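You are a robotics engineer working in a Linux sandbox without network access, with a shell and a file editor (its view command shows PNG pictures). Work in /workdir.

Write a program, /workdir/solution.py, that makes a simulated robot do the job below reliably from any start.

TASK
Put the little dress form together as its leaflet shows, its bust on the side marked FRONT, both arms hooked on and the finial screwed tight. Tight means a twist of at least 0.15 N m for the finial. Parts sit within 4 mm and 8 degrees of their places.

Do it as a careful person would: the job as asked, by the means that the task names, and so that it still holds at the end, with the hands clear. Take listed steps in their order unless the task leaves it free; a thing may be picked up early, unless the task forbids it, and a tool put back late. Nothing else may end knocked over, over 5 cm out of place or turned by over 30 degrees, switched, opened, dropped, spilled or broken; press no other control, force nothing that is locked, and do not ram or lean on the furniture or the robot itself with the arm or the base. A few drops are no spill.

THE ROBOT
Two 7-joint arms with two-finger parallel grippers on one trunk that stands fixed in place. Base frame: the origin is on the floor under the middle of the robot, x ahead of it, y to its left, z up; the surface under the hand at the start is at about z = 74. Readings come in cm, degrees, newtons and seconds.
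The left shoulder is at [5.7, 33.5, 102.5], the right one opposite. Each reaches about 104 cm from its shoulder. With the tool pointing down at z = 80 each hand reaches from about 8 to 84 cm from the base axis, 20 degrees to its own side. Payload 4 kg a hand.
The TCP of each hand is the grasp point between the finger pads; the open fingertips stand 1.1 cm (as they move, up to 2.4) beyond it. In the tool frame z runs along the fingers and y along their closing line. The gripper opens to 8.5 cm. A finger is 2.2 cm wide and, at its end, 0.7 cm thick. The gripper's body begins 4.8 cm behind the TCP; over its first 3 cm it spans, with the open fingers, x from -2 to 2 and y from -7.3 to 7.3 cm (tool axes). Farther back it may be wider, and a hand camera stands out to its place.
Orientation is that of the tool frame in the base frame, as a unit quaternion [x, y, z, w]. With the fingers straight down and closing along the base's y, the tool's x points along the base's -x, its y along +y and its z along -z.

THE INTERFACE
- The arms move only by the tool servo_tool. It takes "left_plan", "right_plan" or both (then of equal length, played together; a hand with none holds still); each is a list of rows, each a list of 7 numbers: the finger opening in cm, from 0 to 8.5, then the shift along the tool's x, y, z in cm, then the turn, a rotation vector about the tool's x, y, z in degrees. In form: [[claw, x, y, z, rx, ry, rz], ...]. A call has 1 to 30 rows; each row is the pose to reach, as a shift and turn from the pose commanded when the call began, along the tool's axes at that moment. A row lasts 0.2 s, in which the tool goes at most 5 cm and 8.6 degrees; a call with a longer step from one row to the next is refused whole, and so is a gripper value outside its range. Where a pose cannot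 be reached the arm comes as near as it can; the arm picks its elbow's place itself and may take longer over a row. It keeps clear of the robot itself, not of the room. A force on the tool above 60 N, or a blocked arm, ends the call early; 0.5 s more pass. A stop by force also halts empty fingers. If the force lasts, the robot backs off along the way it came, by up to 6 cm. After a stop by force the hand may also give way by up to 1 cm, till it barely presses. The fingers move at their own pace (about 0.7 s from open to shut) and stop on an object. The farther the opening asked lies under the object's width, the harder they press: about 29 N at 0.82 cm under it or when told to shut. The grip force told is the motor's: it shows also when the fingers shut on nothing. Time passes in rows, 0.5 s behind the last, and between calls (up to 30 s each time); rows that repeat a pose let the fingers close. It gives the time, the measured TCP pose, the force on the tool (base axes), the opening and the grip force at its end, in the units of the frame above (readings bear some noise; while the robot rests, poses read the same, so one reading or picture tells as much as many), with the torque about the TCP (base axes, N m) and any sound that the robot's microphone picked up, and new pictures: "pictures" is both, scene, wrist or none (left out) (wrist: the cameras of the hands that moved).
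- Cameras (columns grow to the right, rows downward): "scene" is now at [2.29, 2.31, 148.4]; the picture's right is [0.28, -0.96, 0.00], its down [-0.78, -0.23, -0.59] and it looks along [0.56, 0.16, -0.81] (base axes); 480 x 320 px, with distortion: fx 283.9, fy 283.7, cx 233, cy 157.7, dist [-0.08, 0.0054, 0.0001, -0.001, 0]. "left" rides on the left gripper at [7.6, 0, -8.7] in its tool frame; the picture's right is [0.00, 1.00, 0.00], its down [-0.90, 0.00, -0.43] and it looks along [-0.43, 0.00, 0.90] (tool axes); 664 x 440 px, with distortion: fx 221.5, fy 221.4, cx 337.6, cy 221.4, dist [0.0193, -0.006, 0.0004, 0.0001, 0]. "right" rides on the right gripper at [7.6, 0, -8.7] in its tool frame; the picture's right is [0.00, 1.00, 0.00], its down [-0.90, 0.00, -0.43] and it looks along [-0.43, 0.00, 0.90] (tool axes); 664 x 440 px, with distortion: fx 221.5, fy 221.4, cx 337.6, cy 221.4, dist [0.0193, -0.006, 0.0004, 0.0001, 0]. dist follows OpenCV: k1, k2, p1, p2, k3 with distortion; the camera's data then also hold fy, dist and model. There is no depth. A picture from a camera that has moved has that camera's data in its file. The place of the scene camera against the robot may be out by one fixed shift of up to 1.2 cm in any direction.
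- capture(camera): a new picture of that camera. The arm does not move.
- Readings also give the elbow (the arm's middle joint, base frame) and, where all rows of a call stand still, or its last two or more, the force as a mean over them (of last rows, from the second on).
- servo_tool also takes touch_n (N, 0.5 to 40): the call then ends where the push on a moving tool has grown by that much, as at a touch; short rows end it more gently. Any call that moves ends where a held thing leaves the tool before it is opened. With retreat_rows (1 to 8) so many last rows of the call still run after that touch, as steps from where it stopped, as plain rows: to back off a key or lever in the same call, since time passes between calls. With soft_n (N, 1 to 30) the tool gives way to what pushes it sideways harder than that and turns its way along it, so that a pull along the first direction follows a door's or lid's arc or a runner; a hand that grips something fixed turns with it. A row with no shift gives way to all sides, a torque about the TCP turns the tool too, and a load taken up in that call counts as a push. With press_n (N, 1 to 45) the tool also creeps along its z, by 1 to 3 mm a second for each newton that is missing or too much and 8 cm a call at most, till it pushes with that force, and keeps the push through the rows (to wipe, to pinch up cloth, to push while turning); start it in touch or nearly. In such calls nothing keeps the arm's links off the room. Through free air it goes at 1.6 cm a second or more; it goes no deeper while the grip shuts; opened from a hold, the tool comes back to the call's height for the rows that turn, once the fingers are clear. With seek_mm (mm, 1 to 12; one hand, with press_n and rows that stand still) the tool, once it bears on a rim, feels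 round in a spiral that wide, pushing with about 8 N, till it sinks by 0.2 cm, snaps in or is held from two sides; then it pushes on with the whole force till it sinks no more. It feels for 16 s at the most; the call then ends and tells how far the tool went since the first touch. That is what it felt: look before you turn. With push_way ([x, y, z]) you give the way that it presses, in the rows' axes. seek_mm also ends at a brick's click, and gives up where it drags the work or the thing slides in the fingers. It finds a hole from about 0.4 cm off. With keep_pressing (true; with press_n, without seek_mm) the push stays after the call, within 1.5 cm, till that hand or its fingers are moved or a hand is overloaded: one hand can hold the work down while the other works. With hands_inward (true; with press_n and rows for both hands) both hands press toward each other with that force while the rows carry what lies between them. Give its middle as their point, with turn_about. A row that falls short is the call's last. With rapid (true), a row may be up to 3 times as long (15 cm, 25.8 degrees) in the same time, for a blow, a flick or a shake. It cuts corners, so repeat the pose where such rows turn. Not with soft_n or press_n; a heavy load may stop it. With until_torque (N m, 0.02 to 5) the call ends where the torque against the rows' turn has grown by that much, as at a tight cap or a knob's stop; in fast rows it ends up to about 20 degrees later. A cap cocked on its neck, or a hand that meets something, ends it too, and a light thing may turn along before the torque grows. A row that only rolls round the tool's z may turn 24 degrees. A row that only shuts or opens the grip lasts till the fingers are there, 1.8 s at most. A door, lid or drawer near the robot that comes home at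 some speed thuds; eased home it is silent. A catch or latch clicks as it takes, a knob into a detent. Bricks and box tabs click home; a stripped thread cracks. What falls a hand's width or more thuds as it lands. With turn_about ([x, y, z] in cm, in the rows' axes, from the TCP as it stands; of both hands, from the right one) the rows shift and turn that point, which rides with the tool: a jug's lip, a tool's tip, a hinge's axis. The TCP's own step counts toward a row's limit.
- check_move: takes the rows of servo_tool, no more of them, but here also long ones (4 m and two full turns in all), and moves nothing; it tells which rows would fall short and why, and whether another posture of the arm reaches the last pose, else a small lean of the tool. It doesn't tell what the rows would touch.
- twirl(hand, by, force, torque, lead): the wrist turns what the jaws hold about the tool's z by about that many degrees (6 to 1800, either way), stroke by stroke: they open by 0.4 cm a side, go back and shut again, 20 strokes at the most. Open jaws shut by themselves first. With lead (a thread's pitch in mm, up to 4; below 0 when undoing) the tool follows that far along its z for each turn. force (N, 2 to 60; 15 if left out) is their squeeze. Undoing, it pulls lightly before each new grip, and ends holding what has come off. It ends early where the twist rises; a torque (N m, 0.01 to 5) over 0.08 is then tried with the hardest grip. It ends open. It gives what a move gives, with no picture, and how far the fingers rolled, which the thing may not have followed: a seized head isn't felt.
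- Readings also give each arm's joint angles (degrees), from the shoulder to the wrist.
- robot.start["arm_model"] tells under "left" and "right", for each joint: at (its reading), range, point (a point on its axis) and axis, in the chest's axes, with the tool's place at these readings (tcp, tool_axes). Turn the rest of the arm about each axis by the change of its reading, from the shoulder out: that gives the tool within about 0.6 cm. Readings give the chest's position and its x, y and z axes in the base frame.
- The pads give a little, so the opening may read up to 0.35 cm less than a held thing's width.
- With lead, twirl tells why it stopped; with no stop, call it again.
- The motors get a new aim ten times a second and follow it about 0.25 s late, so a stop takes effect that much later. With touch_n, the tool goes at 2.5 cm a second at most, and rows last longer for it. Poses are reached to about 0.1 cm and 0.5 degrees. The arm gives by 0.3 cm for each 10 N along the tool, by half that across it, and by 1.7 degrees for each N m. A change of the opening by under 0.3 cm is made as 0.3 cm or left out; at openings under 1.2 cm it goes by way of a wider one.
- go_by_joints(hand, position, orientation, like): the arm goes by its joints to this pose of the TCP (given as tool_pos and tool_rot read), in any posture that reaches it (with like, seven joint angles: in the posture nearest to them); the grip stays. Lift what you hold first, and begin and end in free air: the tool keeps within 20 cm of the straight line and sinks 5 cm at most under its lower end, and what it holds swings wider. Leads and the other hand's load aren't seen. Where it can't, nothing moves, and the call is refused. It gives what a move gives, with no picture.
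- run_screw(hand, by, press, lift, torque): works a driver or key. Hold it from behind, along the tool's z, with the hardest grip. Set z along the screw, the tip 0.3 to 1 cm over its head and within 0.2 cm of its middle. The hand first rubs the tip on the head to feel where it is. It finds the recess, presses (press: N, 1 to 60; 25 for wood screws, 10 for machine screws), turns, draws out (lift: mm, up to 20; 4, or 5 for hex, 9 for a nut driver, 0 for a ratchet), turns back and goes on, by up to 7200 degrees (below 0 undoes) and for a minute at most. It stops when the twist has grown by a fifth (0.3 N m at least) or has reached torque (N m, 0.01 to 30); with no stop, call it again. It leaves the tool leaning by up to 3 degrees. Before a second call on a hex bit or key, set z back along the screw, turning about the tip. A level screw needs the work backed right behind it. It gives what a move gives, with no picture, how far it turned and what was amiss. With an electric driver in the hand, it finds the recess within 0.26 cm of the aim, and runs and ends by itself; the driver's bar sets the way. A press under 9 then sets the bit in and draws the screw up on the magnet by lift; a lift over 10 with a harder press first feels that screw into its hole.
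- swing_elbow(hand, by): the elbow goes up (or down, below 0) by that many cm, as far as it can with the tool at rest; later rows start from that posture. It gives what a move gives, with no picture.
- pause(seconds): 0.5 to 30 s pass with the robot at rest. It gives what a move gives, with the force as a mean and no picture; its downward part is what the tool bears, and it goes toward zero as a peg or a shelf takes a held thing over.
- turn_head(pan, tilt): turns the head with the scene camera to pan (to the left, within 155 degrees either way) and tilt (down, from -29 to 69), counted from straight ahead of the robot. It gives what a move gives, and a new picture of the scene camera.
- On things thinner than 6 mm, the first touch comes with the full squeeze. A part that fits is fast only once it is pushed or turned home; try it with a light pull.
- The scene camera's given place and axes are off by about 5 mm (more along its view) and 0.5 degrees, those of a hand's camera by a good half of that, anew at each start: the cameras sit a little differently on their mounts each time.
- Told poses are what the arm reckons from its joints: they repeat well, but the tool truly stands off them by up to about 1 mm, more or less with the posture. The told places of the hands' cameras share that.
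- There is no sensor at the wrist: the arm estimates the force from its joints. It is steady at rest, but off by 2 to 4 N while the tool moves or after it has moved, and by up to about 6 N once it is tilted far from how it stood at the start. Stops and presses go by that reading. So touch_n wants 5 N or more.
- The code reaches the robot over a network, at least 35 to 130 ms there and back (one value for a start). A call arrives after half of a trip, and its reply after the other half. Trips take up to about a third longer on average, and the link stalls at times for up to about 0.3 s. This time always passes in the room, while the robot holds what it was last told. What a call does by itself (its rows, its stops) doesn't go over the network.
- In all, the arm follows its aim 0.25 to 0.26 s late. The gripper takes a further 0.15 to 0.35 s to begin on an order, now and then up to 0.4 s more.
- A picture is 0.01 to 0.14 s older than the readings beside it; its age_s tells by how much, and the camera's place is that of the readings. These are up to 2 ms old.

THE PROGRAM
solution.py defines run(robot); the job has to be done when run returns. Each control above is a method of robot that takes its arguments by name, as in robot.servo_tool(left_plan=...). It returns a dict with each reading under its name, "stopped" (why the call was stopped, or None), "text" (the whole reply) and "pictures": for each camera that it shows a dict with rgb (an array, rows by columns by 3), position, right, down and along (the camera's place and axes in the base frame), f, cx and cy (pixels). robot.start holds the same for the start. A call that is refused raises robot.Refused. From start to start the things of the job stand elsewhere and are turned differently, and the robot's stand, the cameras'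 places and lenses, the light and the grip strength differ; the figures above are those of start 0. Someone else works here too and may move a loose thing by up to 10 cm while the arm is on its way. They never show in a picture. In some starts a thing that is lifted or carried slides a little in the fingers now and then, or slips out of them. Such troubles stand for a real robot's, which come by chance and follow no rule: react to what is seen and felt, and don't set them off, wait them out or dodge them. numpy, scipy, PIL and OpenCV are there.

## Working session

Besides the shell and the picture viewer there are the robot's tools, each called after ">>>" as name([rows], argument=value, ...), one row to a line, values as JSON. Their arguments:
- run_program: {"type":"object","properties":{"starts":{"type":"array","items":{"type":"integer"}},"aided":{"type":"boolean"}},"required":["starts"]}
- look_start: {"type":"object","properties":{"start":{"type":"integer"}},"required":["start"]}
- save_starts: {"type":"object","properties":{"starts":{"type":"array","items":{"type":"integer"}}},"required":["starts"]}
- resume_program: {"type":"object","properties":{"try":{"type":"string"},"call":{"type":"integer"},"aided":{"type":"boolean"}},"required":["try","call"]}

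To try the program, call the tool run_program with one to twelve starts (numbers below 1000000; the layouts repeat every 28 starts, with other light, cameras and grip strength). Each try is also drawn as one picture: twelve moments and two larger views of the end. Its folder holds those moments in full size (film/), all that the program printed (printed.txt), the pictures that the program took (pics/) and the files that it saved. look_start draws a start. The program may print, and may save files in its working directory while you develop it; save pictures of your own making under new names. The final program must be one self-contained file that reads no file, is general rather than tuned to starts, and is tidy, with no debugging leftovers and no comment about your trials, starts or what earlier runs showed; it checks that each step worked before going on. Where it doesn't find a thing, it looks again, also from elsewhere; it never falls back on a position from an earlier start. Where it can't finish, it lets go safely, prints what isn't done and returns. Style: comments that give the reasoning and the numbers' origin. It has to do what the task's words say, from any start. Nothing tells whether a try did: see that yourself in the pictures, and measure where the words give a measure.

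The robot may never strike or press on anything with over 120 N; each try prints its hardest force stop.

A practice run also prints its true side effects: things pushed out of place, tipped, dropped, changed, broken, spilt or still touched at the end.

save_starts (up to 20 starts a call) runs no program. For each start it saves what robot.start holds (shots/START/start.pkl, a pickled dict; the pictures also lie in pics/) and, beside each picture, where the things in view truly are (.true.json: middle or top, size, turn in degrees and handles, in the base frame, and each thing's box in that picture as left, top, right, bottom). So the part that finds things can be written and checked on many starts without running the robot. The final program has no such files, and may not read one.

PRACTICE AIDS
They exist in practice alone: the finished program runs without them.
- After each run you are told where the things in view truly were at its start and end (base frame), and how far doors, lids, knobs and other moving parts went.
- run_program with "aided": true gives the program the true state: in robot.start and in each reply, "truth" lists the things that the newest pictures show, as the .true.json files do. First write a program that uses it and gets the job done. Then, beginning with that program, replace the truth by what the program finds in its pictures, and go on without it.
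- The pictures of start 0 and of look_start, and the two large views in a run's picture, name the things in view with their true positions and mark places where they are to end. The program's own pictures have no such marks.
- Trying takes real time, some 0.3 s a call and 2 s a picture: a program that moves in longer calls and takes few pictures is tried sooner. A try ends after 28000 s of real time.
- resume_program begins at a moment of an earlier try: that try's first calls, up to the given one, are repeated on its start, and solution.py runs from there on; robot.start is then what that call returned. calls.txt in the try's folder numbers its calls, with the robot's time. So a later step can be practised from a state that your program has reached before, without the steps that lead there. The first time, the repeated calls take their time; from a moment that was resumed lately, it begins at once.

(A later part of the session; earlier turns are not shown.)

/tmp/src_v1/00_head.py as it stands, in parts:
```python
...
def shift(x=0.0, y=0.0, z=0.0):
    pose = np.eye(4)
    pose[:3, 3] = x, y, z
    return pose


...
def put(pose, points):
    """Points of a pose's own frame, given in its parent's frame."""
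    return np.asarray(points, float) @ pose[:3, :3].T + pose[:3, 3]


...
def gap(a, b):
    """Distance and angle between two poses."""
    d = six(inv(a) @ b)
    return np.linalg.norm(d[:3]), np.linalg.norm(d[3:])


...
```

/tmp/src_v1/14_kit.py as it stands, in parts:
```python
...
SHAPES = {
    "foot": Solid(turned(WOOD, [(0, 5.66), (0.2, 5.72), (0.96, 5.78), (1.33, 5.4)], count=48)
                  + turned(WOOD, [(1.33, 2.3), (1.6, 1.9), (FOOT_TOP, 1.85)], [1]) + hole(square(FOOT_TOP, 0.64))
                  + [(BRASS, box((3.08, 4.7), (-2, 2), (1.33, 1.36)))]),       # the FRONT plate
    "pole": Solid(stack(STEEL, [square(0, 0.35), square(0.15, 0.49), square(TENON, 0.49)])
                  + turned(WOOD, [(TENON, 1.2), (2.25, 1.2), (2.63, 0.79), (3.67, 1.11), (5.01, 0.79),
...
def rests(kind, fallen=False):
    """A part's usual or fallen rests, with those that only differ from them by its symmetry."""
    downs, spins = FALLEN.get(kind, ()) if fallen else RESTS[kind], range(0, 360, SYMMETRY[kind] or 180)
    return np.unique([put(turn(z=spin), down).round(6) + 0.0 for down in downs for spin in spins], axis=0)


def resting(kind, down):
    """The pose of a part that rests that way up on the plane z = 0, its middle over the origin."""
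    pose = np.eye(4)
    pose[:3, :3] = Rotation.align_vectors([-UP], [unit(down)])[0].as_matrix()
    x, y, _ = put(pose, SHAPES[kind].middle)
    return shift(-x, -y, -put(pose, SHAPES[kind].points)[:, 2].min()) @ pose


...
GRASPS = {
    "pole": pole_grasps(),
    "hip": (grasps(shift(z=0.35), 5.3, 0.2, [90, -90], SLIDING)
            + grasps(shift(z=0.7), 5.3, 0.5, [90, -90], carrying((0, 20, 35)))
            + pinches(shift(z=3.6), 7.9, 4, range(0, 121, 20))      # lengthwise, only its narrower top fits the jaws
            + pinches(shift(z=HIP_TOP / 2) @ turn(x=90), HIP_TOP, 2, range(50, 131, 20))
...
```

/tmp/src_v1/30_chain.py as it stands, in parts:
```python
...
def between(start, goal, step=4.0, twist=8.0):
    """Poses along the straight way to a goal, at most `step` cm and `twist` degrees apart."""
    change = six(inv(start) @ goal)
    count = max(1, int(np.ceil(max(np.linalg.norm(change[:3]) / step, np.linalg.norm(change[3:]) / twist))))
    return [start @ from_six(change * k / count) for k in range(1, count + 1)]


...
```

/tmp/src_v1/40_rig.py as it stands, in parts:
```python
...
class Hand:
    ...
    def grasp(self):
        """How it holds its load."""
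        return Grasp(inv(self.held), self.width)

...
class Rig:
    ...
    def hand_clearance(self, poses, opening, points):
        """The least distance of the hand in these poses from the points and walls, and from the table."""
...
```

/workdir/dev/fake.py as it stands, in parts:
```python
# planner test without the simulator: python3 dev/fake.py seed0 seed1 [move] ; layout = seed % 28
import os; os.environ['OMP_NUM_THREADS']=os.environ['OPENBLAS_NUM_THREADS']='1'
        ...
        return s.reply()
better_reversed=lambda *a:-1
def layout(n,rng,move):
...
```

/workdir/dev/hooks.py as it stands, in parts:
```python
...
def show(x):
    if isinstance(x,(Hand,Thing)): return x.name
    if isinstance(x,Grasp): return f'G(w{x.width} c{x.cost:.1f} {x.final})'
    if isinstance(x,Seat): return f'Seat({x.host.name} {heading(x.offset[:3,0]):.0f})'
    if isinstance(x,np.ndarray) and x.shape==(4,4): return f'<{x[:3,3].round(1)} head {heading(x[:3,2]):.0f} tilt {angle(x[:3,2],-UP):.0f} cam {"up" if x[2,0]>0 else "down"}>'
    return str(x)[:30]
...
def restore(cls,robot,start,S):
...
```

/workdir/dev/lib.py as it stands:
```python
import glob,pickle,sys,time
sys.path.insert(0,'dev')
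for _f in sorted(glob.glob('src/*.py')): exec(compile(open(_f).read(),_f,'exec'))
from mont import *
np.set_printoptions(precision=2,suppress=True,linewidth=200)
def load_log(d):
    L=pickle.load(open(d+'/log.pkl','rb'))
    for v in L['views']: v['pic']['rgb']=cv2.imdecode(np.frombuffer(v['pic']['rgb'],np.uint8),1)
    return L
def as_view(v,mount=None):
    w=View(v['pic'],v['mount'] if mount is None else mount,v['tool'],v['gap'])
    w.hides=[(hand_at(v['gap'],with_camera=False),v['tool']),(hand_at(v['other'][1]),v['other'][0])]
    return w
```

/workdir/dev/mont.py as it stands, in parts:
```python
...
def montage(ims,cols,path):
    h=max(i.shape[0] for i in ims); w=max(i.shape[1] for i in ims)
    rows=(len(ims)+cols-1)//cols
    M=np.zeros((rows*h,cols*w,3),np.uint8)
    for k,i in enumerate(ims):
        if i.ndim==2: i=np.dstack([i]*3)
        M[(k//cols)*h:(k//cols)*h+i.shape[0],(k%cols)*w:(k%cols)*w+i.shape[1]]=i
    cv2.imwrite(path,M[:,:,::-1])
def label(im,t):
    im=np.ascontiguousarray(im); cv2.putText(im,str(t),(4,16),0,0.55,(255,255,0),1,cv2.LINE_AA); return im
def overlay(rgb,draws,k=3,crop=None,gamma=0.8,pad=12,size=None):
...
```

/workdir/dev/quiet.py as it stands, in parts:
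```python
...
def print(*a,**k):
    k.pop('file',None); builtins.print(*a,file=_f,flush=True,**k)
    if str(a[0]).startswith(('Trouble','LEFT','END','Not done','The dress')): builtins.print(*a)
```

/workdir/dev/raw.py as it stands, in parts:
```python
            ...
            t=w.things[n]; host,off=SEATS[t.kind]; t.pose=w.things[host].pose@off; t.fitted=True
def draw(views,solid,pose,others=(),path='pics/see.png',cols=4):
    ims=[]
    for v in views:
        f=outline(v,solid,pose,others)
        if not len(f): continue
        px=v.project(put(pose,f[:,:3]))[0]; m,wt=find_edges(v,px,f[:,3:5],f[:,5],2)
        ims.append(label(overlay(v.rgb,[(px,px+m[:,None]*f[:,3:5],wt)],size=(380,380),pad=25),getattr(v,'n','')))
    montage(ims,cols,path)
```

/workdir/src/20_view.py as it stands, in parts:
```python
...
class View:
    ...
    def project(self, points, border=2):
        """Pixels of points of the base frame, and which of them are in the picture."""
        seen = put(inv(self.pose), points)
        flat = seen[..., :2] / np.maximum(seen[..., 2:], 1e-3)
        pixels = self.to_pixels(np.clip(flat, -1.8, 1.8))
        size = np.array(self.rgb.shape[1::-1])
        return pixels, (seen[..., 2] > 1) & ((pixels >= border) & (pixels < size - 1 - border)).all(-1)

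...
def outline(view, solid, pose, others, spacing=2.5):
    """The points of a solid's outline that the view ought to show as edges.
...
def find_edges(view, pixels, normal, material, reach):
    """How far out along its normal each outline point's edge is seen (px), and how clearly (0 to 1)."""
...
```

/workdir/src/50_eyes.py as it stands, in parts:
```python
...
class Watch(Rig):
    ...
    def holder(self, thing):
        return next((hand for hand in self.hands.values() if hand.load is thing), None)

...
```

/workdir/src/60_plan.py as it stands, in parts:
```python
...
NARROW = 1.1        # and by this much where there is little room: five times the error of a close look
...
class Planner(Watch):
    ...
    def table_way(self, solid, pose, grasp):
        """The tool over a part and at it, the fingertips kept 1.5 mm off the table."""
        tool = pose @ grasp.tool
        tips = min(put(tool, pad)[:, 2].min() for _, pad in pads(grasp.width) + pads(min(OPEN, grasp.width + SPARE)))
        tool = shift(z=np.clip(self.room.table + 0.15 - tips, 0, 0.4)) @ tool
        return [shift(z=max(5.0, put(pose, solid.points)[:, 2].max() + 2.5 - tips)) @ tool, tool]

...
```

```bash
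cd /workdir; grep -v "recheck.*sup 0.00/0" runs/037_start281/dev.txt | cut -c1-200 | sed -n '/state 83/,$p' | grep -v "park\|^ [ 0-9-]*\.\|go_to" | head -20; cat > /tmp/t5.py <<'P'
import sys; sys.argv=sys.argv[:1]
exec(open('dev/fake.py').read().split("better_reversed=")[0])
L=load_log('runs/037_start287'); vs=[v for v in L['views'] if v['call']>40]
ims=[]
for v in vs[:8]+vs[8:16:3]:
    w=as_view(v); im=v['pic']['rgb'].copy()
    for x in (20,25,30):
        px,ins=w.project(np.array([(x,y,74.) for y in range(-60,61,2)]))
        for p in px[ins]: cv2.circle(im,tuple(np.round(p).astype(int).tolist()),1,(255,0,0) if x==30 else (0,0,255),-1)
    ims.append(cv2.resize(im,(498,330)))
montage(ims,4,'pics/see.png')
L=load_log('runs/037_start283'); ims=[]
for i in (78,79,86,87,88):
    v=L['views'][i]; w=as_view(v); f=[x for x in L['fits'] if x['view']==i and x['name']=='arm 2'][-1]; pose=f['pose']
    o=outline(w,SHAPES['arm'],pose,()); px=w.project(put(pose,o[:,:3]))[0]; m,wt=find_edges(w,px,o[:,3:5],o[:,5],2)
    ims.append(label(overlay(w.rgb,[(px,px+m[:,None]*o[:,3:5],wt)],size=(500,500),pad=25),i))
montage(ims,3,'pics/see2.png')
P
python3 /tmp/t5.py
```

```text
== state 83: pole
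[83 t=200 cpu=175] find_lost
   FOUND pole [49.38 54.25 75.22] tilt 95.2 yaw 166.9 | err [-0.02  0.15 -0.08] true yaw -13.0 tilt 95 [ 1.   -0.    0.09]
[113 t=253 cpu=221] pick pole left G(w1.6208441790409327 c1.8 False)
  [118|v29] recheck pole: sup 0.86/179 ch [ 0.02 -0.11  0.01 -0.09  0.24 -0.14] [49.38 54.14 75.22] tilt 95.4 yaw 167.8 | err [-0.02  0.04 -0.08] true yaw -13.0 tilt 95
  [124|v30] in hand pole: sup 0.12/165 ch [ 0.11  0.    0.07 -0.64 -2.67  0.04] [49.39 53.98 80.65] tilt 92.8 yaw -175.9 | err [ 0.19 -0.12 -0.25] true yaw -21.0 tilt 95
== state 124: pole
Trouble: no way is found to go on with the pole.
== state 124: pole
Trouble: no way is found to go on with the pole.
== state 124: pole
Trouble: no way is found to go on with the pole.
Trouble: no place is found for the pole.
== state 124: pole
Trouble: no way is found to go on with the pole.
== state 124: pole
Trouble: no way is found to go on with the pole.
Trouble: no place is found for the pole.
== state 124: pole
Trouble: no way is found to go on with the pole.
```

View /workdir/pics/see.png

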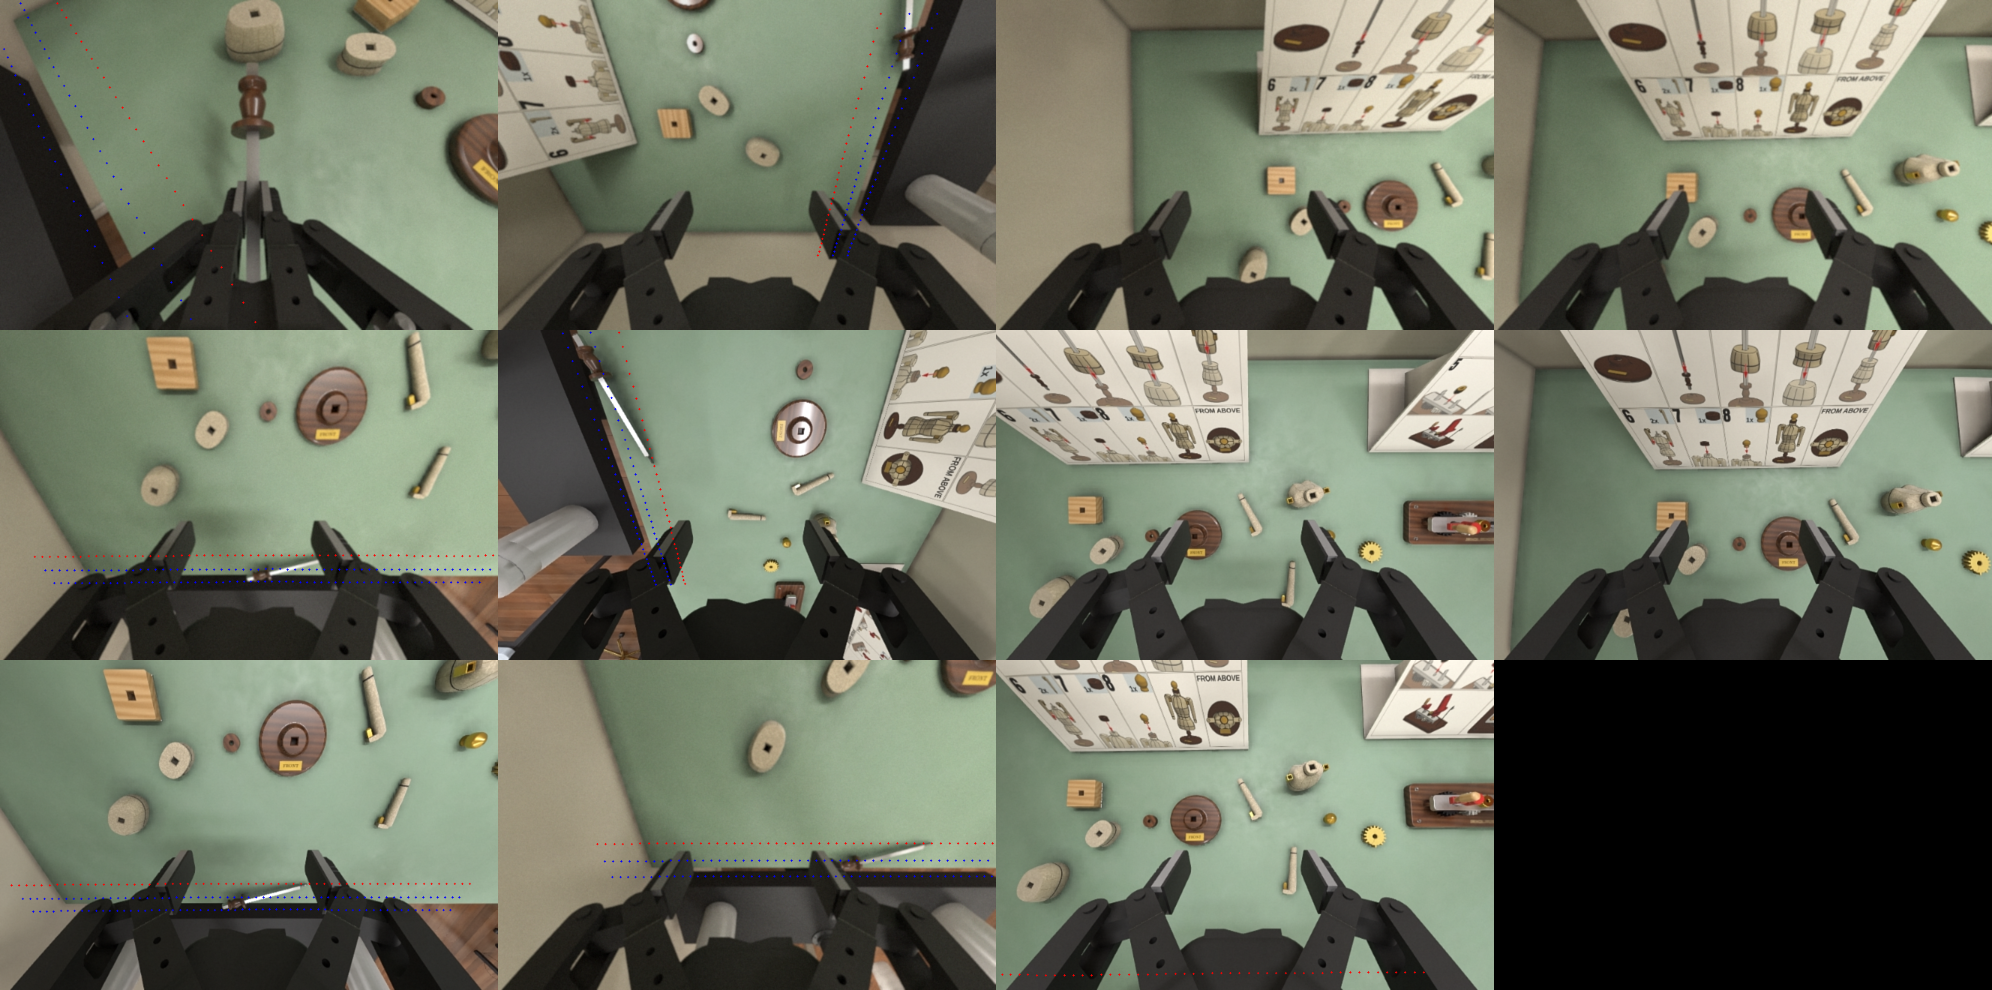

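View /workdir/pics/see2.png

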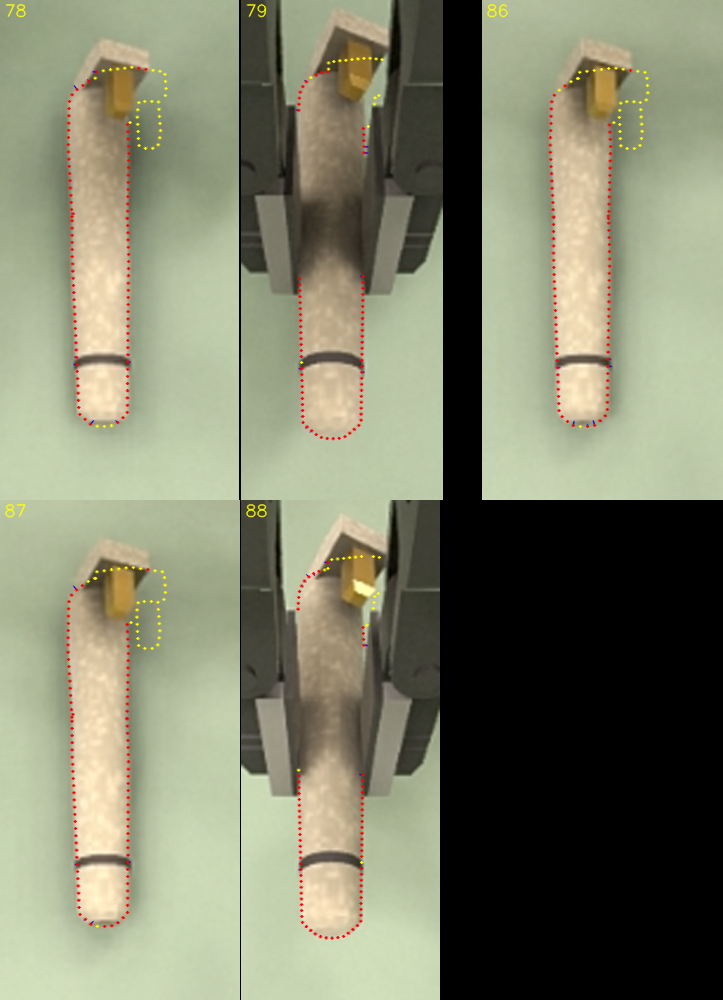

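```bash
cd /workdir; cat > /tmp/t6.py <<'P'
import sys; sys.argv=sys.argv[:1]
exec(open('dev/fake.py').read().split("better_reversed=")[0])
def why(w,thing,pose,grasp):
    over,at=w.table_way(thing.solid,pose,grasp)
    print('  ',show(at),np.round(w.hand_clearance(between(over,at,1.5),grasp.width+NARROW,put(pose,thing.solid.skin)),2))
for run,k,name in (('037_start285',213,'hip'),('037_start281',124,'pole')):
    L=pickle.load(open(f'runs/{run}/log.pkl','rb')); w=restore(Fitter,None,L['start'],L['states'][k]); t=w.things[name]; h=w.holder(t)
    g0=min(GRASPS[t.kind],key=lambda g:sum(gap(g.tool,h.grasp.tool)))
    print(run,h.width,g0.width,gap(g0.tool,h.grasp.tool))
    for g in (h.grasp,g0,h.grasp._replace(width=h.width+0.6)):
        print(' grasp')
        for d in rests(t.kind):
            p=shift(50,0,74)@resting(t.kind,d)
            if (p@g.tool)[2,2]<0: why(w,t,p,g)
P
python3 /tmp/t6.py
```

```text
037_start285 7.88 7.9 (np.float64(0.06133111117769033), np.float64(2.4244679372060727))
 grasp
   <[49.4  0.  78. ] head 0 tilt 62 cam down> [ 0.36 -0.16]
 grasp
   <[49.4  0.  77.9] head 0 tilt 60 cam down> [0.31 0.32]
 grasp
   <[49.4  0.  78. ] head 0 tilt 62 cam down> [ 0.36 -0.16]
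037_start281 0.99 1.0 (np.float64(0.5679129713473883), np.float64(17.740946653442595))
 grasp
   <[48.6  1.5 76. ] head -49 tilt 80 cam down> [-0.32 -3.5 ]
   <[51.6 -0.5 76.6] head 163 tilt 55 cam up> [0.1  0.43]
 grasp
   <[51.3 -0.  76.7] head 180 tilt 50 cam up> [0.56 0.47]
 grasp
   <[48.6  1.5 76. ] head -49 tilt 80 cam down> [-0.34 -3.48]
   <[51.6 -0.5 76.6] head 163 tilt 55 cam up> [0.29 0.45]
```

```bash
cd /workdir; grep -n "\.final\|\.grasp\b\|final=" src/*.py dev/*.py | grep -v "^src/14" | cut -c1-170; grep -n "FALLEN\|rests(" src/*.py | cut -c1-170; grep -h "FOUND" runs/037*/dev.txt | cut -c1-150 | sort -k2,2
```

```text
src/40_rig.py:26:        self.final = False              # and whether the grasp is meant for fitting it
src/60_plan.py:136:            best = grasp.final and self.choose_seat(hand, thing, grasp.tool, grasp.width)
src/60_plan.py:143:        styles = {g.cost: g for g in GRASPS["finial"] if g.final}.values()
src/60_plan.py:188:        finals = [index for index, grasp in enumerate(GRASPS[thing.kind]) if grasp.final]
src/60_plan.py:231:            if not theirs.final or seating(taker, index) == np.inf:
src/70_work.py:25:        hand.load, hand.held, hand.width, hand.final, thing.pose = thing, held, hand.gap, final, None
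src/70_work.py:59:        self.take_charge(hand, thing, inv(at) @ thing.pose, grasp.final)
src/70_work.py:65:        over, at = self.table_way(thing.solid, pose, hand.grasp)
src/70_work.py:78:        best = self.choose_spot(hand, hand.load, hand.grasp)
src/70_work.py:94:        self.take_charge(taker, thing, inv(taker.tool) @ part, grasp.final)
src/70_work.py:314:        grasp = hand.grasp
src/70_work.py:315:        if best := hand.final and self.choose_seat(hand, thing, grasp.tool, grasp.width):
dev/hooks.py:46:    if isinstance(x,Grasp): return f'G(w{x.width} c{x.cost:.1f} {x.final})'
dev/hooks.py:59:        hands={n:dict(mount=h.mount.copy(),aim=h.aim,opening=h.opening,load=h.load and h.load.name,held=h.held,width=h.width,final=h.final,joints=h.joints
dev/mc4.py:20:        try: h,g=w.choose_pick(thing); res.append('F' if g.final else 's' if g.play!=0.35 else 'd')
src/14_kit.py:79:FALLEN = {"hip": [(1, 0, 0.11), (0, 1, 0.05), (0, 0, 1)], "waist": [(1, 0, 0)], "pole": [(1, 1, 0.1)],
src/14_kit.py:86:def rests(kind, fallen=False):
src/14_kit.py:88:    downs, spins = FALLEN.get(kind, ()) if fallen else RESTS[kind], range(0, 360, SYMMETRY[kind] or 180)
src/14_kit.py:133:    return any(unit(down) @ grasp.tool[:3, 2] > FLATTEST for down in rests(kind))
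src/24_survey.py:130:    fallen = FALLEN.get(kind, ()) if may_have_fallen or kind == "pole" else ()
src/60_plan.py:196:            poses = [shift(z=self.room.table) @ resting(thing.kind, down) for down in rests(thing.kind, fallen)]
   FOUND arm 1 [46.83 -8.29 74.78] tilt 88.1 yaw -108.1 | err [-0.07  0.01  0.08] true yaw -92.0 tilt 88 [ 0.99 -0.11 -0.03]
   FOUND arm 1 [48.73 -9.11 74.76] tilt 87.9 yaw 135.7 | err [0.03 0.09 0.06] true yaw -64.0 tilt 88 [-0.99 -0.11 -0.04]
   FOUND arm 1 [49.96 -6.93 74.8 ] tilt 88.0 yaw -75.3 | err [0.16 0.07 0.1 ] true yaw -59.0 tilt 88 [ 0.99 -0.12 -0.03]
   FOUND arm 2 [ 46.78 -10.33  74.72] tilt 88.1 yaw 154.6 | err [-0.02 -0.03  0.02] true yaw -42.0 tilt 88 [-0.99 -0.12 -0.03]
   FOUND arm 2 [48.73  1.22 74.83] tilt 88.2 yaw -160.9 | err [ 0.33  0.12 -0.47] true yaw -150.0 tilt 88 [ 0.99 -0.12 -0.03]
   FOUND arm 2 [51.42 -7.48 74.78] tilt 88.1 yaw -118.6 | err [-0.08  0.02  0.08] true yaw -102.0 tilt 88 [ 0.99 -0.11 -0.03]
   FOUND bust [ 78.1  -18.31  78.  ] tilt 0.0 yaw -91.1 | err [-0.   -0.01 -0.  ] true yaw -1.0 tilt 0 [ 0.  0. -1.]
   FOUND bust [44.1  -8.92 76.23] tilt 108.4 yaw 89.6 | err [ 0.   -0.02  0.03] true yaw 0.0 tilt 108 [ 0.95 -0.    0.32]
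   FOUND bust [62.33  7.11 76.01] tilt 104.7 yaw -76.8 | err [ 0.03 -0.09 -0.39] true yaw 15.0 tilt 103 [ 0.97 -0.01  0.25]
   FOUND bust [65.41  5.68 76.23] tilt 108.7 yaw 176.7 | err [ 0.01 -0.02  0.03] true yaw 87.0 tilt 108 [0.95 0.   0.32]
   FOUND bust [74.65 -7.67 78.  ] tilt 0.0 yaw 17.0 | err [-0.05  0.03 -0.  ] true yaw 107.0 tilt 0 [ 0.  0. -1.]
   FOUND cap [ 51.3 -13.1  74.5] tilt 0.0 yaw 0.0 | err [-0.  0. -0.] true yaw 178.0 tilt 0 [-0.  0. -1.]
   FOUND cap [51.79 -1.26 74.5 ] tilt 0.0 yaw 0.0 | err [-0.11  0.04 -0.  ] true yaw 129.0 tilt 0 [ 0. -0. -1.]
   FOUND cap [55.77 -9.56 74.5 ] tilt 0.0 yaw 0.0 | err [-0.03  0.04  0.  ] true yaw -142.0 tilt 0 [ 0. -0. -1.]
   FOUND cap [59.34 -9.01 74.5 ] tilt 0.0 yaw 0.0 | err [-0.06  0.09 -0.  ] true yaw 37.0 tilt 0 [ 0. -0. -1.]
   FOUND cap [66.78 27.91 74.5 ] tilt 0.0 yaw -0.0 | err [-0.02  0.11  0.  ] true yaw 179.0 tilt 0 [ 0. -0. -1.]
   FOUND cap [67.46 29.51 74.5 ] tilt 0.0 yaw 0.0 | err [-0.04  0.11 -0.  ] true yaw 160.0 tilt 0 [ 0.  0. -1.]
   FOUND cap [79.89 29.44 74.5 ] tilt 0.0 yaw -0.0 | err [-0.01  0.04  0.  ] true yaw -35.0 tilt 0 [ 0. -0. -1.]
   FOUND cap [81.19 24.56 74.5 ] tilt 0.0 yaw -0.0 | err [-0.01  0.06 -0.  ] true yaw 74.0 tilt 0 [ 0.  0. -1.]
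   FOUND finial LOST 
   FOUND finial [ 43.39 -13.85  75.25] tilt 84.0 yaw 128.7 | err [-0.01 -0.05  0.05] true yaw 36.0 tilt 87 [ 0.99 -0.   -0.1 ]
   FOUND finial [ 72.98 -17.2   75.45] tilt 0.0 yaw 0.0 | err [-0.02 -0.    0.05] true yaw -49.0 tilt 0 [-0. -0. -1.]
   FOUND hip [ 38.69 -33.91  76.32] tilt 0.0 yaw -8.5 | err [-0.01 -0.01  0.02] true yaw 82.0 tilt 0 [-0. -0. -1.]
   FOUND hip [42.9  -0.64 76.69] tilt 96.4 yaw 24.8 | err [0.   0.06 0.09] true yaw 102.0 tilt 96 [0.99 0.03 0.11]
   FOUND hip [43.96 14.83 76.33] tilt 0.0 yaw -0.7 | err [0.06 0.03 0.03] true yaw -91.0 tilt 0 [-0. -0. -1.]
   FOUND hip [47.55  3.71 76.32] tilt 0.0 yaw 71.2 | err [-0.05  0.01  0.02] true yaw 162.0 tilt 0 [-0.  0. -1.]
   FOUND hip [54.68 -1.93 76.33] tilt 0.0 yaw 0.5 | err [-0.02 -0.03  0.03] true yaw -89.0 tilt 0 [-0. -0. -1.]
   FOUND hip [56.29  9.13 76.31] tilt 0.0 yaw -4.7 | err [-0.01  0.03  0.01] true yaw 85.0 tilt 0 [ 0. -0. -1.]
   FOUND hip [68.41 12.38 76.67] tilt 96.4 yaw -60.2 | err [ 0.01 -0.02  0.07] true yaw 46.0 tilt 96 [ 0.99 -0.03  0.11]
   FOUND hip [80.18  9.29 76.3 ] tilt 0.0 yaw 44.8 | err [-0.02 -0.01  0.  ] true yaw -45.0 tilt 0 [-0. -0. -1.]
   FOUND pole LOST 
   FOUND pole LOST 
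   FOUND pole LOST 
   FOUND pole LOST 
   FOUND pole LOST 
   FOUND pole [46.58 -6.75 75.25] tilt 95.1 yaw 84.1 | err [-0.02  0.05 -0.05] true yaw -6.0 tilt 95 [1.   0.   0.09]
   FOUND pole [49.28 54.53 75.34] tilt 93.9 yaw -106.4 | err [-0.12  0.43  0.04] true yaw -13.0 tilt 95 [0.71 0.71 0.07]
   FOUND pole [49.38 54.25 75.22] tilt 95.2 yaw 166.9 | err [-0.02  0.15 -0.08] true yaw -13.0 tilt 95 [ 1.   -0.    0.09]
   FOUND pole [61.27 48.97 75.34] tilt 94.9 yaw 176.3 | err [0.07 0.07 0.04] true yaw -4.0 tilt 95 [ 1.   -0.    0.09]
   FOUND pole [64.25 18.94 75.38] tilt 94.8 yaw 37.8 | err [-0.05  0.04  0.08] true yaw -52.0 tilt 95 [ 1.   -0.    0.08]
   FOUND pole [70.48 29.02 75.17] tilt 95.1 yaw 116.2 | err [ 0.08  0.02 -0.13] true yaw -154.0 tilt 95 [1.   0.   0.09]
   FOUND pole [70.74  5.13 75.21] tilt 95.1 yaw -23.4 | err [-0.06  0.13 -0.09] true yaw -114.0 tilt 95 [1.   0.   0.09]
   FOUND pole [74.93 18.45 75.4 ] tilt 94.6 yaw -122.2 | err [-0.07  0.15  0.1 ] true yaw 148.0 tilt 95 [ 1.   -0.    0.08]
   FOUND waist [ 45.11 -15.68  75.31] tilt 0.0 yaw 100.6 | err [0.01 0.02 0.01] true yaw -169.0 tilt 0 [-0.  0. -1.]
   FOUND waist [44.79 -7.22 75.3 ] tilt 0.0 yaw 62.3 | err [-0.01  0.08  0.  ] true yaw 150.0 tilt 0 [ 0.  0. -1.]
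   FOUND waist [51.44  8.65 75.31] tilt 0.0 yaw 72.1 | err [0.04 0.05 0.01] true yaw -17.0 tilt 0 [-0.  0. -1.]
   FOUND waist [53.01  0.37 75.31] tilt 0.0 yaw 122.1 | err [ 0.01 -0.03  0.01] true yaw 32.0 tilt 0 [-0. -0. -1.]
   FOUND waist [60.85  2.56 75.3 ] tilt 0.0 yaw 1.4 | err [-0.05 -0.04 -0.  ] true yaw -88.0 tilt 0 [ 0.  0. -1.]
   FOUND waist [66.24 12.67 75.31] tilt 0.0 yaw 90.5 | err [0.04 0.07 0.01] true yaw -179.0 tilt 0 [-0.  0. -1.]
```

```bash
cd /workdir; wc -l src/*.py; cat mk.sh mkfinal.sh; cat src/00_head.py src/14_kit.py
```

```text
   113 src/00_head.py
   107 src/10_solid.py
    42 src/12_hand.py
   206 src/14_kit.py
   172 src/20_view.py
   139 src/22_fit.py
   192 src/24_survey.py
    99 src/30_chain.py
   350 src/40_rig.py
   221 src/50_eyes.py
   303 src/60_plan.py
   324 src/70_work.py
    56 src/80_main.py
  2324 total
#!/bin/bash
# mk.sh test-file "RESUME=None;UPTO=8"
cd /workdir; (cat src/*.py dev/hooks.py dev/quiet.py; echo "$2"; cat dev/$1) > solution.py; python3 -c "import ast;ast.parse(open('solution.py').read())"
#!/bin/bash
# the final program: the sources without the logging calls
cd /workdir; python3 - <<'P'
import glob,re,ast
s=''.join(open(f).read() for f in sorted(glob.glob('src/*.py')))
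s=re.sub(r'^ *self\.note\(.*\n','',s,flags=re.M)
s=s.replace('\n    def note(self, *details):\n        pass\n','')
s=s.rstrip('\n')+'\n'
ast.parse(s); assert 'note(' not in s
open('solution.py','w').write(s)
P
"""Puts the little dress form together: pole, hip, waist, bust, two arms, neck cap and finial, in the leaflet's order.

Seeing. Each part is modelled as a few convex pieces. The hands' cameras look the table over; the
parts are found where no view sees the table's colour, and their outlines are then fitted to the
pictures' edges. The same fit tells how a part sits in the fingers and where the form stands.

Planning. The sections are pushed over a 23 cm pole at the edge of the arms' reach, so the grasp, the
hand and the posture are chosen together, against a model of both arms and of all that is on the
table. A part that cannot be taken as it must be held is put down anew, or changes hands.

Fitting. One hand holds the part over the form, the other watches from the side, and the part is
steered into line before it is lowered by touch. Each step is checked by sight or by feel. After any
trouble the next step is planned afresh from what is then seen.
"""

import contextlib
import copy
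import functools
import itertools
from collections import namedtuple

import cv2
import numpy as np
from scipy import ndimage
from scipy.spatial import ConvexHull, cKDTree
from scipy.spatial.distance import cdist
from scipy.spatial.transform import Rotation

HANDS = ("left", "right")
OTHER = {"left": "right", "right": "left"}
SIDE = {"left": 1.0, "right": -1.0}
UP = np.array([0.0, 0.0, 1.0])


class Trouble(Exception):
    """A step did not work out; the text says what was seen or felt."""


# ---------------------------------------------------------------- poses
# A pose is a 4 x 4 matrix. Lengths are in cm and angles in degrees throughout.

def unit(v):
    return np.asarray(v, float) / np.linalg.norm(v)


def shift(x=0.0, y=0.0, z=0.0):
    pose = np.eye(4)
    pose[:3, 3] = x, y, z
    return pose


def turn(x=0.0, y=0.0, z=0.0):
    """The pose that turns by this rotation vector."""
    pose = np.eye(4)
    pose[:3, :3] = Rotation.from_rotvec([x, y, z], degrees=True).as_matrix()
    return pose


def inv(pose):
    out = np.eye(4)
    out[:3, :3] = pose[:3, :3].T
    out[:3, 3] = -pose[:3, :3].T @ pose[:3, 3]
    return out


def put(pose, points):
    """Points of a pose's own frame, given in its parent's frame."""
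    return np.asarray(points, float) @ pose[:3, :3].T + pose[:3, 3]


def placed(pose, point):
    """The same axes at another place."""
    out = pose.copy()
    out[:3, 3] = point
    return out


def six(pose):
    """Shift and rotation vector of a pose."""
    return np.r_[pose[:3, 3], Rotation.from_matrix(pose[:3, :3]).as_rotvec(degrees=True)]


def from_six(v):
    return shift(*v[:3]) @ turn(*v[3:])


def clean(pose):
    """A pose rid of rounding errors, which would grow each time that it is fitted anew."""
    return from_six(six(pose))


def gap(a, b):
    """Distance and angle between two poses."""
    d = six(inv(a) @ b)
    return np.linalg.norm(d[:3]), np.linalg.norm(d[3:])


def angle(u, v):
    return np.degrees(np.arccos(np.clip(unit(u) @ unit(v), -1, 1)))


def heading(v):
    return np.degrees(np.arctan2(v[1], v[0]))


def lean(head, tilt, flip=False):
    """Tool axes: fingers `tilt` off straight down, pointing towards `head`, closing level.

    The hand's camera is on the underside, or with `flip` on the upper side.
    """
    return turn(z=head) @ turn(y=180.0 - tilt) @ turn(z=180.0 * flip)


# ---------------------------------------------------------------- the kit
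# Sizes come from fitting these shapes to close-up pictures of the parts. Each part's frame stands
# as in the finished form: z up, x towards FRONT, the origin in the middle of its underside.

FOOT_TOP = 2.6
TENON, COLLAR, SHAFT, POLE_TOP = 1.85, 6.23, 21.4, 23.2     # heights on the pole
HIP_TOP, WAIST_TOP, BUST_TOP, CAP_TOP = 4.6, 2.6, 8.0, 1.0
SOCKET_Y, SOCKET_TOP = 3.88, 5.65                            # on the bust
PEG, LIMB_Y = 1.36, 1.51    # an arm's origin is the root of its peg; the limb hangs at +y
THREAD, PITCH = 0.61, 0.1   # the finial meets its thread this far over the cap, and sinks so much a turn


def section(rows, breaks=(), power=2.5):
    """A padded section from its (height, half depth, half width) rows, with the pole's hole."""
    rings = [ring(z, rx, ry, power if ry > 2 else 2.0) for z, rx, ry in rows]
    return stack(FABRIC, rings, breaks) + hole(square(rows[-1][0], 0.58))


def bust_pieces():
    pieces = section([(0, 2.22, 3.13), (1.35, 2.5, 3.4), (2.65, 2.57, 3.48), (4.15, 2.31, 3.4), (5.45, 1.79, 3.25),
                      (6.25, 1.49, 2.79), (6.95, 1.35, 1.58), (7.25, 1.3, 1.38), (BUST_TOP, 1.3, 1.33)], [6])
    for s in (-1, 1):
        aside = np.array([0, s * SOCKET_Y, 0])
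        pieces += [(BRASS, box((-0.54, 0.54), (-0.54, 0.54), (4.05, SOCKET_TOP)) + aside)]
        pieces += hole(square(SOCKET_TOP, 0.4) + aside)
        breast = [ring(0, 1.45 * r, r, count=12)[:, ::-1] + (x, s * 1.35, 2.7)
                  for x, r in ((1.8, 1.45), (2.75, 0.75), (3.08, 0.25))]
        pieces += stack(FABRIC, breast)
    return pieces


def arm_pieces():
    limb = [(-9.42, 0.3), (-9.17, 0.58), (-7, 0.66), (-5, 0.76), (-3.8, 0.77), (-1.5, 0.89), (0.18, 0.87), (0.88, 0.3)]
    shoulder = np.vstack([box((-0.75, 0.75), (-0.46, 1.57), (0, 0.72)), box((-0.75, 0.75), (0.51,), (0.9,))])
    return (stack(FABRIC, [ring(z, r, count=20) + (0, LIMB_Y, 0) for z, r in limb], [4]) + [(FABRIC, shoulder)]
            + stack(BRASS, [square(-PEG, 0.18), square(0.18 - PEG, 0.29), square(0, 0.29)]))


SHAPES = {
    "foot": Solid(turned(WOOD, [(0, 5.66), (0.2, 5.72), (0.96, 5.78), (1.33, 5.4)], count=48)
                  + turned(WOOD, [(1.33, 2.3), (1.6, 1.9), (FOOT_TOP, 1.85)], [1]) + hole(square(FOOT_TOP, 0.64))
                  + [(BRASS, box((3.08, 4.7), (-2, 2), (1.33, 1.36)))]),       # the FRONT plate
    "pole": Solid(stack(STEEL, [square(0, 0.35), square(0.15, 0.49), square(TENON, 0.49)])
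                  + turned(WOOD, [(TENON, 1.2), (2.25, 1.2), (2.63, 0.79), (3.67, 1.11), (5.01, 0.79),
                                  (5.62, 1.74), (COLLAR, 1.74)], [2, 4], 24)
                  + stack(STEEL, [square(COLLAR, 0.49), square(SHAFT - 0.2, 0.49), square(SHAFT, 0.3)])
                  + turned(STEEL, [(SHAFT, 0.24), (POLE_TOP - 0.2, 0.24), (POLE_TOP, 0.1)], count=12)),
    "hip": Solid(section([(0, 2.55, 3.89), (1, 2.64, 4.06), (2, 2.63, 4.08), (3.3, 2.49, 3.76),
                          (HIP_TOP, 2.18, 3.17)])),
    "waist": Solid(section([(0, 2.18, 3.13), (1.3, 2.01, 2.87), (WAIST_TOP, 2.18, 3.13)], [1], 2.42)),
    "bust": Solid(bust_pieces()),
    "arm": Solid(arm_pieces()),
    "cap": Solid(turned(WOOD, [(0, 1.41), (CAP_TOP, 1.41)]) + hole(ring(CAP_TOP, 0.35, count=16))),
    "finial": Solid(turned(BRASS, [(0, 0.88), (0.3, 0.88), (0.6, 0.68), (1.22, 1.23), (1.93, 1.23), (2.3, 1.08),
                                   (2.9, 0.27)], [2])),
}

# The turn about its own z after which a part looks the same (0: any turn).
SYMMETRY = {"foot": 360, "pole": 90, "hip": 180, "waist": 180, "bust": 360, "arm": 360, "cap": 0, "finial": 0}
FRONTED = ("foot", "bust")      # these two nearly do after half a turn, but must not be mistaken

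# The leaflet's order. For each kind: the part that takes it, and its place on that part.
ORDER = ("pole", "hip", "waist", "bust", "arm 1", "arm 2", "cap", "finial")
HEIGHTS = np.cumsum([COLLAR, HIP_TOP, WAIST_TOP, BUST_TOP, CAP_TOP])
SEATS = {kind: ("pole", shift(z=z)) for kind, z in zip(("hip", "waist", "bust", "cap", "finial"), HEIGHTS)}
SEATS.update(pole=("foot", shift(z=FOOT_TOP - TENON)), arm=("bust", shift(0, SOCKET_Y, SOCKET_TOP)))


def way_in(kind):
    """How far a part goes down from first meeting its host to its seat."""
    return {"pole": TENON, "arm": PEG}.get(kind) or POLE_TOP - SEATS[kind][1][2, 3]


# The ways in which a part rests on the table, each as the direction in its frame that points down.
STANDING = (0, 0, -1)
RESTS = {kind: [STANDING] for kind in SHAPES}
RESTS.update(pole=[(1, 0, 0.085)], arm=[(1, -0.115, -0.034), (-1, -0.115, -0.034)])
# After a fall it may also lie on another face of its hull. The pole can even balance on an edge of its shaft.
FALLEN = {"hip": [(1, 0, 0.11), (0, 1, 0.05), (0, 0, 1)], "waist": [(1, 0, 0)], "pole": [(1, 1, 0.1)],
          "bust": [(-1, 0, 0.17), (1, 0, 0.36), (1, 0, -0.37)], "arm": [(0, -1, -0.15)],
          "finial": [(1, 0, -0.17), (1, 0, 0.4), (1, 0, 1.07)]}
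FLATTEST = 0.45     # the cosine of 63 degrees: a flatter hand would bring the wrist down onto the table


@functools.lru_cache(maxsize=None)
def rests(kind, fallen=False):
    """A part's usual or fallen rests, with those that only differ from them by its symmetry."""
    downs, spins = FALLEN.get(kind, ()) if fallen else RESTS[kind], range(0, 360, SYMMETRY[kind] or 180)
    return np.unique([put(turn(z=spin), down).round(6) + 0.0 for down in downs for spin in spins], axis=0)


def resting(kind, down):
    """The pose of a part that rests that way up on the plane z = 0, its middle over the origin."""
    pose = np.eye(4)
    pose[:3, :3] = Rotation.align_vectors([-UP], [unit(down)])[0].as_matrix()
    x, y, _ = put(pose, SHAPES[kind].middle)
    return shift(-x, -y, -put(pose, SHAPES[kind].points)[:, 2].min()) @ pose


# A grasp: the tool's pose in the part's frame, the part's width there, how much it is disliked,
# whether the part can be put in its place with it, and by how much the width may turn out otherwise.
Grasp = namedtuple("Grasp", "tool width cost final play", defaults=[0, False, 0.35])


def grasps(frame, width, behind, heads, styles):
    """Grasps from the +z side of `frame`, whose z axis runs through the places that are gripped.

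    The pads' lowest corners come to its plane z = 0, `behind` short of that axis. Each style is
    (tilt, flip, cost, final). Grasps with which the hand would run into the part are left to the
    collision check.
    """
    return [Grasp(frame @ turn(z=head) @ shift(x=-(behind if tilt else PAD)) @ lean(0, tilt, flip)
                  @ shift(x=PAD if flip else -PAD, z=-fingertip(width)), width, cost, final)
            for head in heads for tilt, flip, cost, final in styles]


def carrying(tilts, extra=0.0):
    """Styles that only serve to move a part: the more upright the hand, the better."""
    return [(tilt, flip, tilt / 30 + extra, False) for tilt in tilts for flip in ((False, True) if tilt else (False,))]


def pinches(frame, width, cost, tilts=range(40, 141, 20), final=False):
    """Grasps across the y axis of `frame` from all round it, the fingertips 6 mm past that axis.

    They serve to stand a fallen part up, or to get at one in a tight spot.
    """
    return [Grasp(frame @ lean(head, tilt, flip) @ shift(z=0.6 - fingertip(width)), width, cost, final)
            for head in (0, 180) for tilt in tilts for flip in (False, True)]


def can_rest(kind, grasp):
    """Whether a part that is held like this can be put down the right way up."""
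    return any(unit(down) @ grasp.tool[:3, 2] > FLATTEST for down in rests(kind))


def pole_grasps():
    """The pole is taken by its shaft. To be fitted, it must be taken with the hand leaning towards its tenon."""
    found, rolls = [], (0, 90, 180, 270)
    for roll, (z, extra) in itertools.product(rolls, ((11.5, 0), (13.5, 0.6), (9.5, 0.6), (15.5, 2))):
        frame = turn(z=roll) @ shift(0.95, 0, z) @ turn(y=-90)
        fitting = [(tilt, True, cost + extra, True) for tilt, cost in ((45, 0), (35, 0.4), (22, 1.2))]
        found += grasps(frame, 1.0, 0.6, [0, 180], carrying((0, 20, 40), extra))
        found += grasps(frame, 1.0, 0.3, [180], fitting)
    # A hand that leans sideways by 22 degrees reaches farther, and takes the shaft however it is rolled.
    for roll, bank, z in itertools.product(rolls, (-22, 22), (8.5, 11.5)):
        found += pinches(turn(z=roll + bank) @ shift(z=z), 1.2, 5, [90])
    return found


def arm_grasps():
    """An arm is lifted by its limb, and hooked on by its shoulder."""
    found = []
    for s, (z, width, extra) in itertools.product((1, -1), ((-5, 1.55, 0), (-3, 1.65, 3), (-7, 1.35, 3))):
        frame = turn(y=-90 * s) @ shift(s * z, LIMB_Y, -0.55)
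        found += grasps(frame, width, 0.5, [0, 180], carrying((0, 20, 40), extra))
    fitting = [(50, True, 0, True), (35, True, 0.2, True), (50, False, 0.5, True)]
    return (found + grasps(shift(0, LIMB_Y, -1.9), 1.8, 0.4, [-90], fitting)
            + pinches(shift(0, LIMB_Y, -5) @ turn(z=90), 1.55, 3, (60, 80, 100, 120)))


ALL_ROUND = range(0, 360, 15)
# As a section slides down, the pole must pass the box on the hand's back. That takes a tilt of
# 40 degrees or more, with the camera on the other side.
SLIDING = [(44, False, 0, True), (52, False, 1, True)]
GRASPS = {
    "pole": pole_grasps(),
    "hip": (grasps(shift(z=0.35), 5.3, 0.2, [90, -90], SLIDING)
            + grasps(shift(z=0.7), 5.3, 0.5, [90, -90], carrying((0, 20, 35)))
            + pinches(shift(z=3.6), 7.9, 4, range(0, 121, 20))      # lengthwise, only its narrower top fits the jaws
            + pinches(shift(z=HIP_TOP / 2) @ turn(x=90), HIP_TOP, 2, range(50, 131, 20))
            + pinches(shift(0, -1.2, 1.8) @ turn(z=90), 5.3, 4, (50, 130, 145))
            + pinches(shift(0, 1.2, 1.8) @ turn(z=90), 5.3, 4, (50, 130, 145))),
    "waist": (grasps(shift(z=0.3), 4.4, -0.2, [90, -90], SLIDING)
              + grasps(shift(z=0.3), 4.4, 0.2, [90, -90], carrying((0, 20, 35)))
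              + grasps(shift(z=0.3), 6.25, 0.2, [0, 180], carrying((0, 20, 35), 1.5))
              + pinches(shift(z=1.4), 6.25, 3)),
    "bust": (grasps(shift(z=7.15), 2.65, 0.5, ALL_ROUND,
                    [(0, False, 0.3, True), (15, False, 0, True), (15, True, 0.3, True), (28, False, 0.3, True),
                     (28, True, 0.6, True), (40, False, 1.2, True)])
             + pinches(shift(z=8.35), 2.65, 3, (60, 80), final=True)
             + pinches(shift(z=8.35), 2.65, 4, (100,))
             + pinches(shift(z=1.7), 6.85, 2, range(80, 141, 20))),
    "arm": arm_grasps(),
    "cap": grasps(shift(z=0.15), 2.8, 0.5, ALL_ROUND,
                  [(0, False, 0.2, True), (15, False, 0, True), (15, True, 0.2, True), (28, False, 0.5, True),
                   (28, True, 0.7, True)]),
    # With the camera on top the last joint is in mid-range, which leaves it room for the strokes.
    "finial": (grasps(shift(z=0.75), 2.45, 0.9, ALL_ROUND,
                      [(15, True, 0, True), (24, True, 0.6, True)] + carrying((0, 20, 40)))
               + pinches(shift(z=1.6), 2.45, 1.5, range(35, 116, 20))),
}


class Thing:
    """A part of the kit, and what is known of it."""

    def __init__(self, name, kind):
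        self.name, self.kind, self.solid = name, kind, SHAPES[kind]
        self.pose = None                # in the base frame, when last seen; None while it is lost or held
        self.fitted = kind == "foot"    # it is part of the form

    @property
    def middle(self):
        return put(self.pose, self.solid.middle)
```

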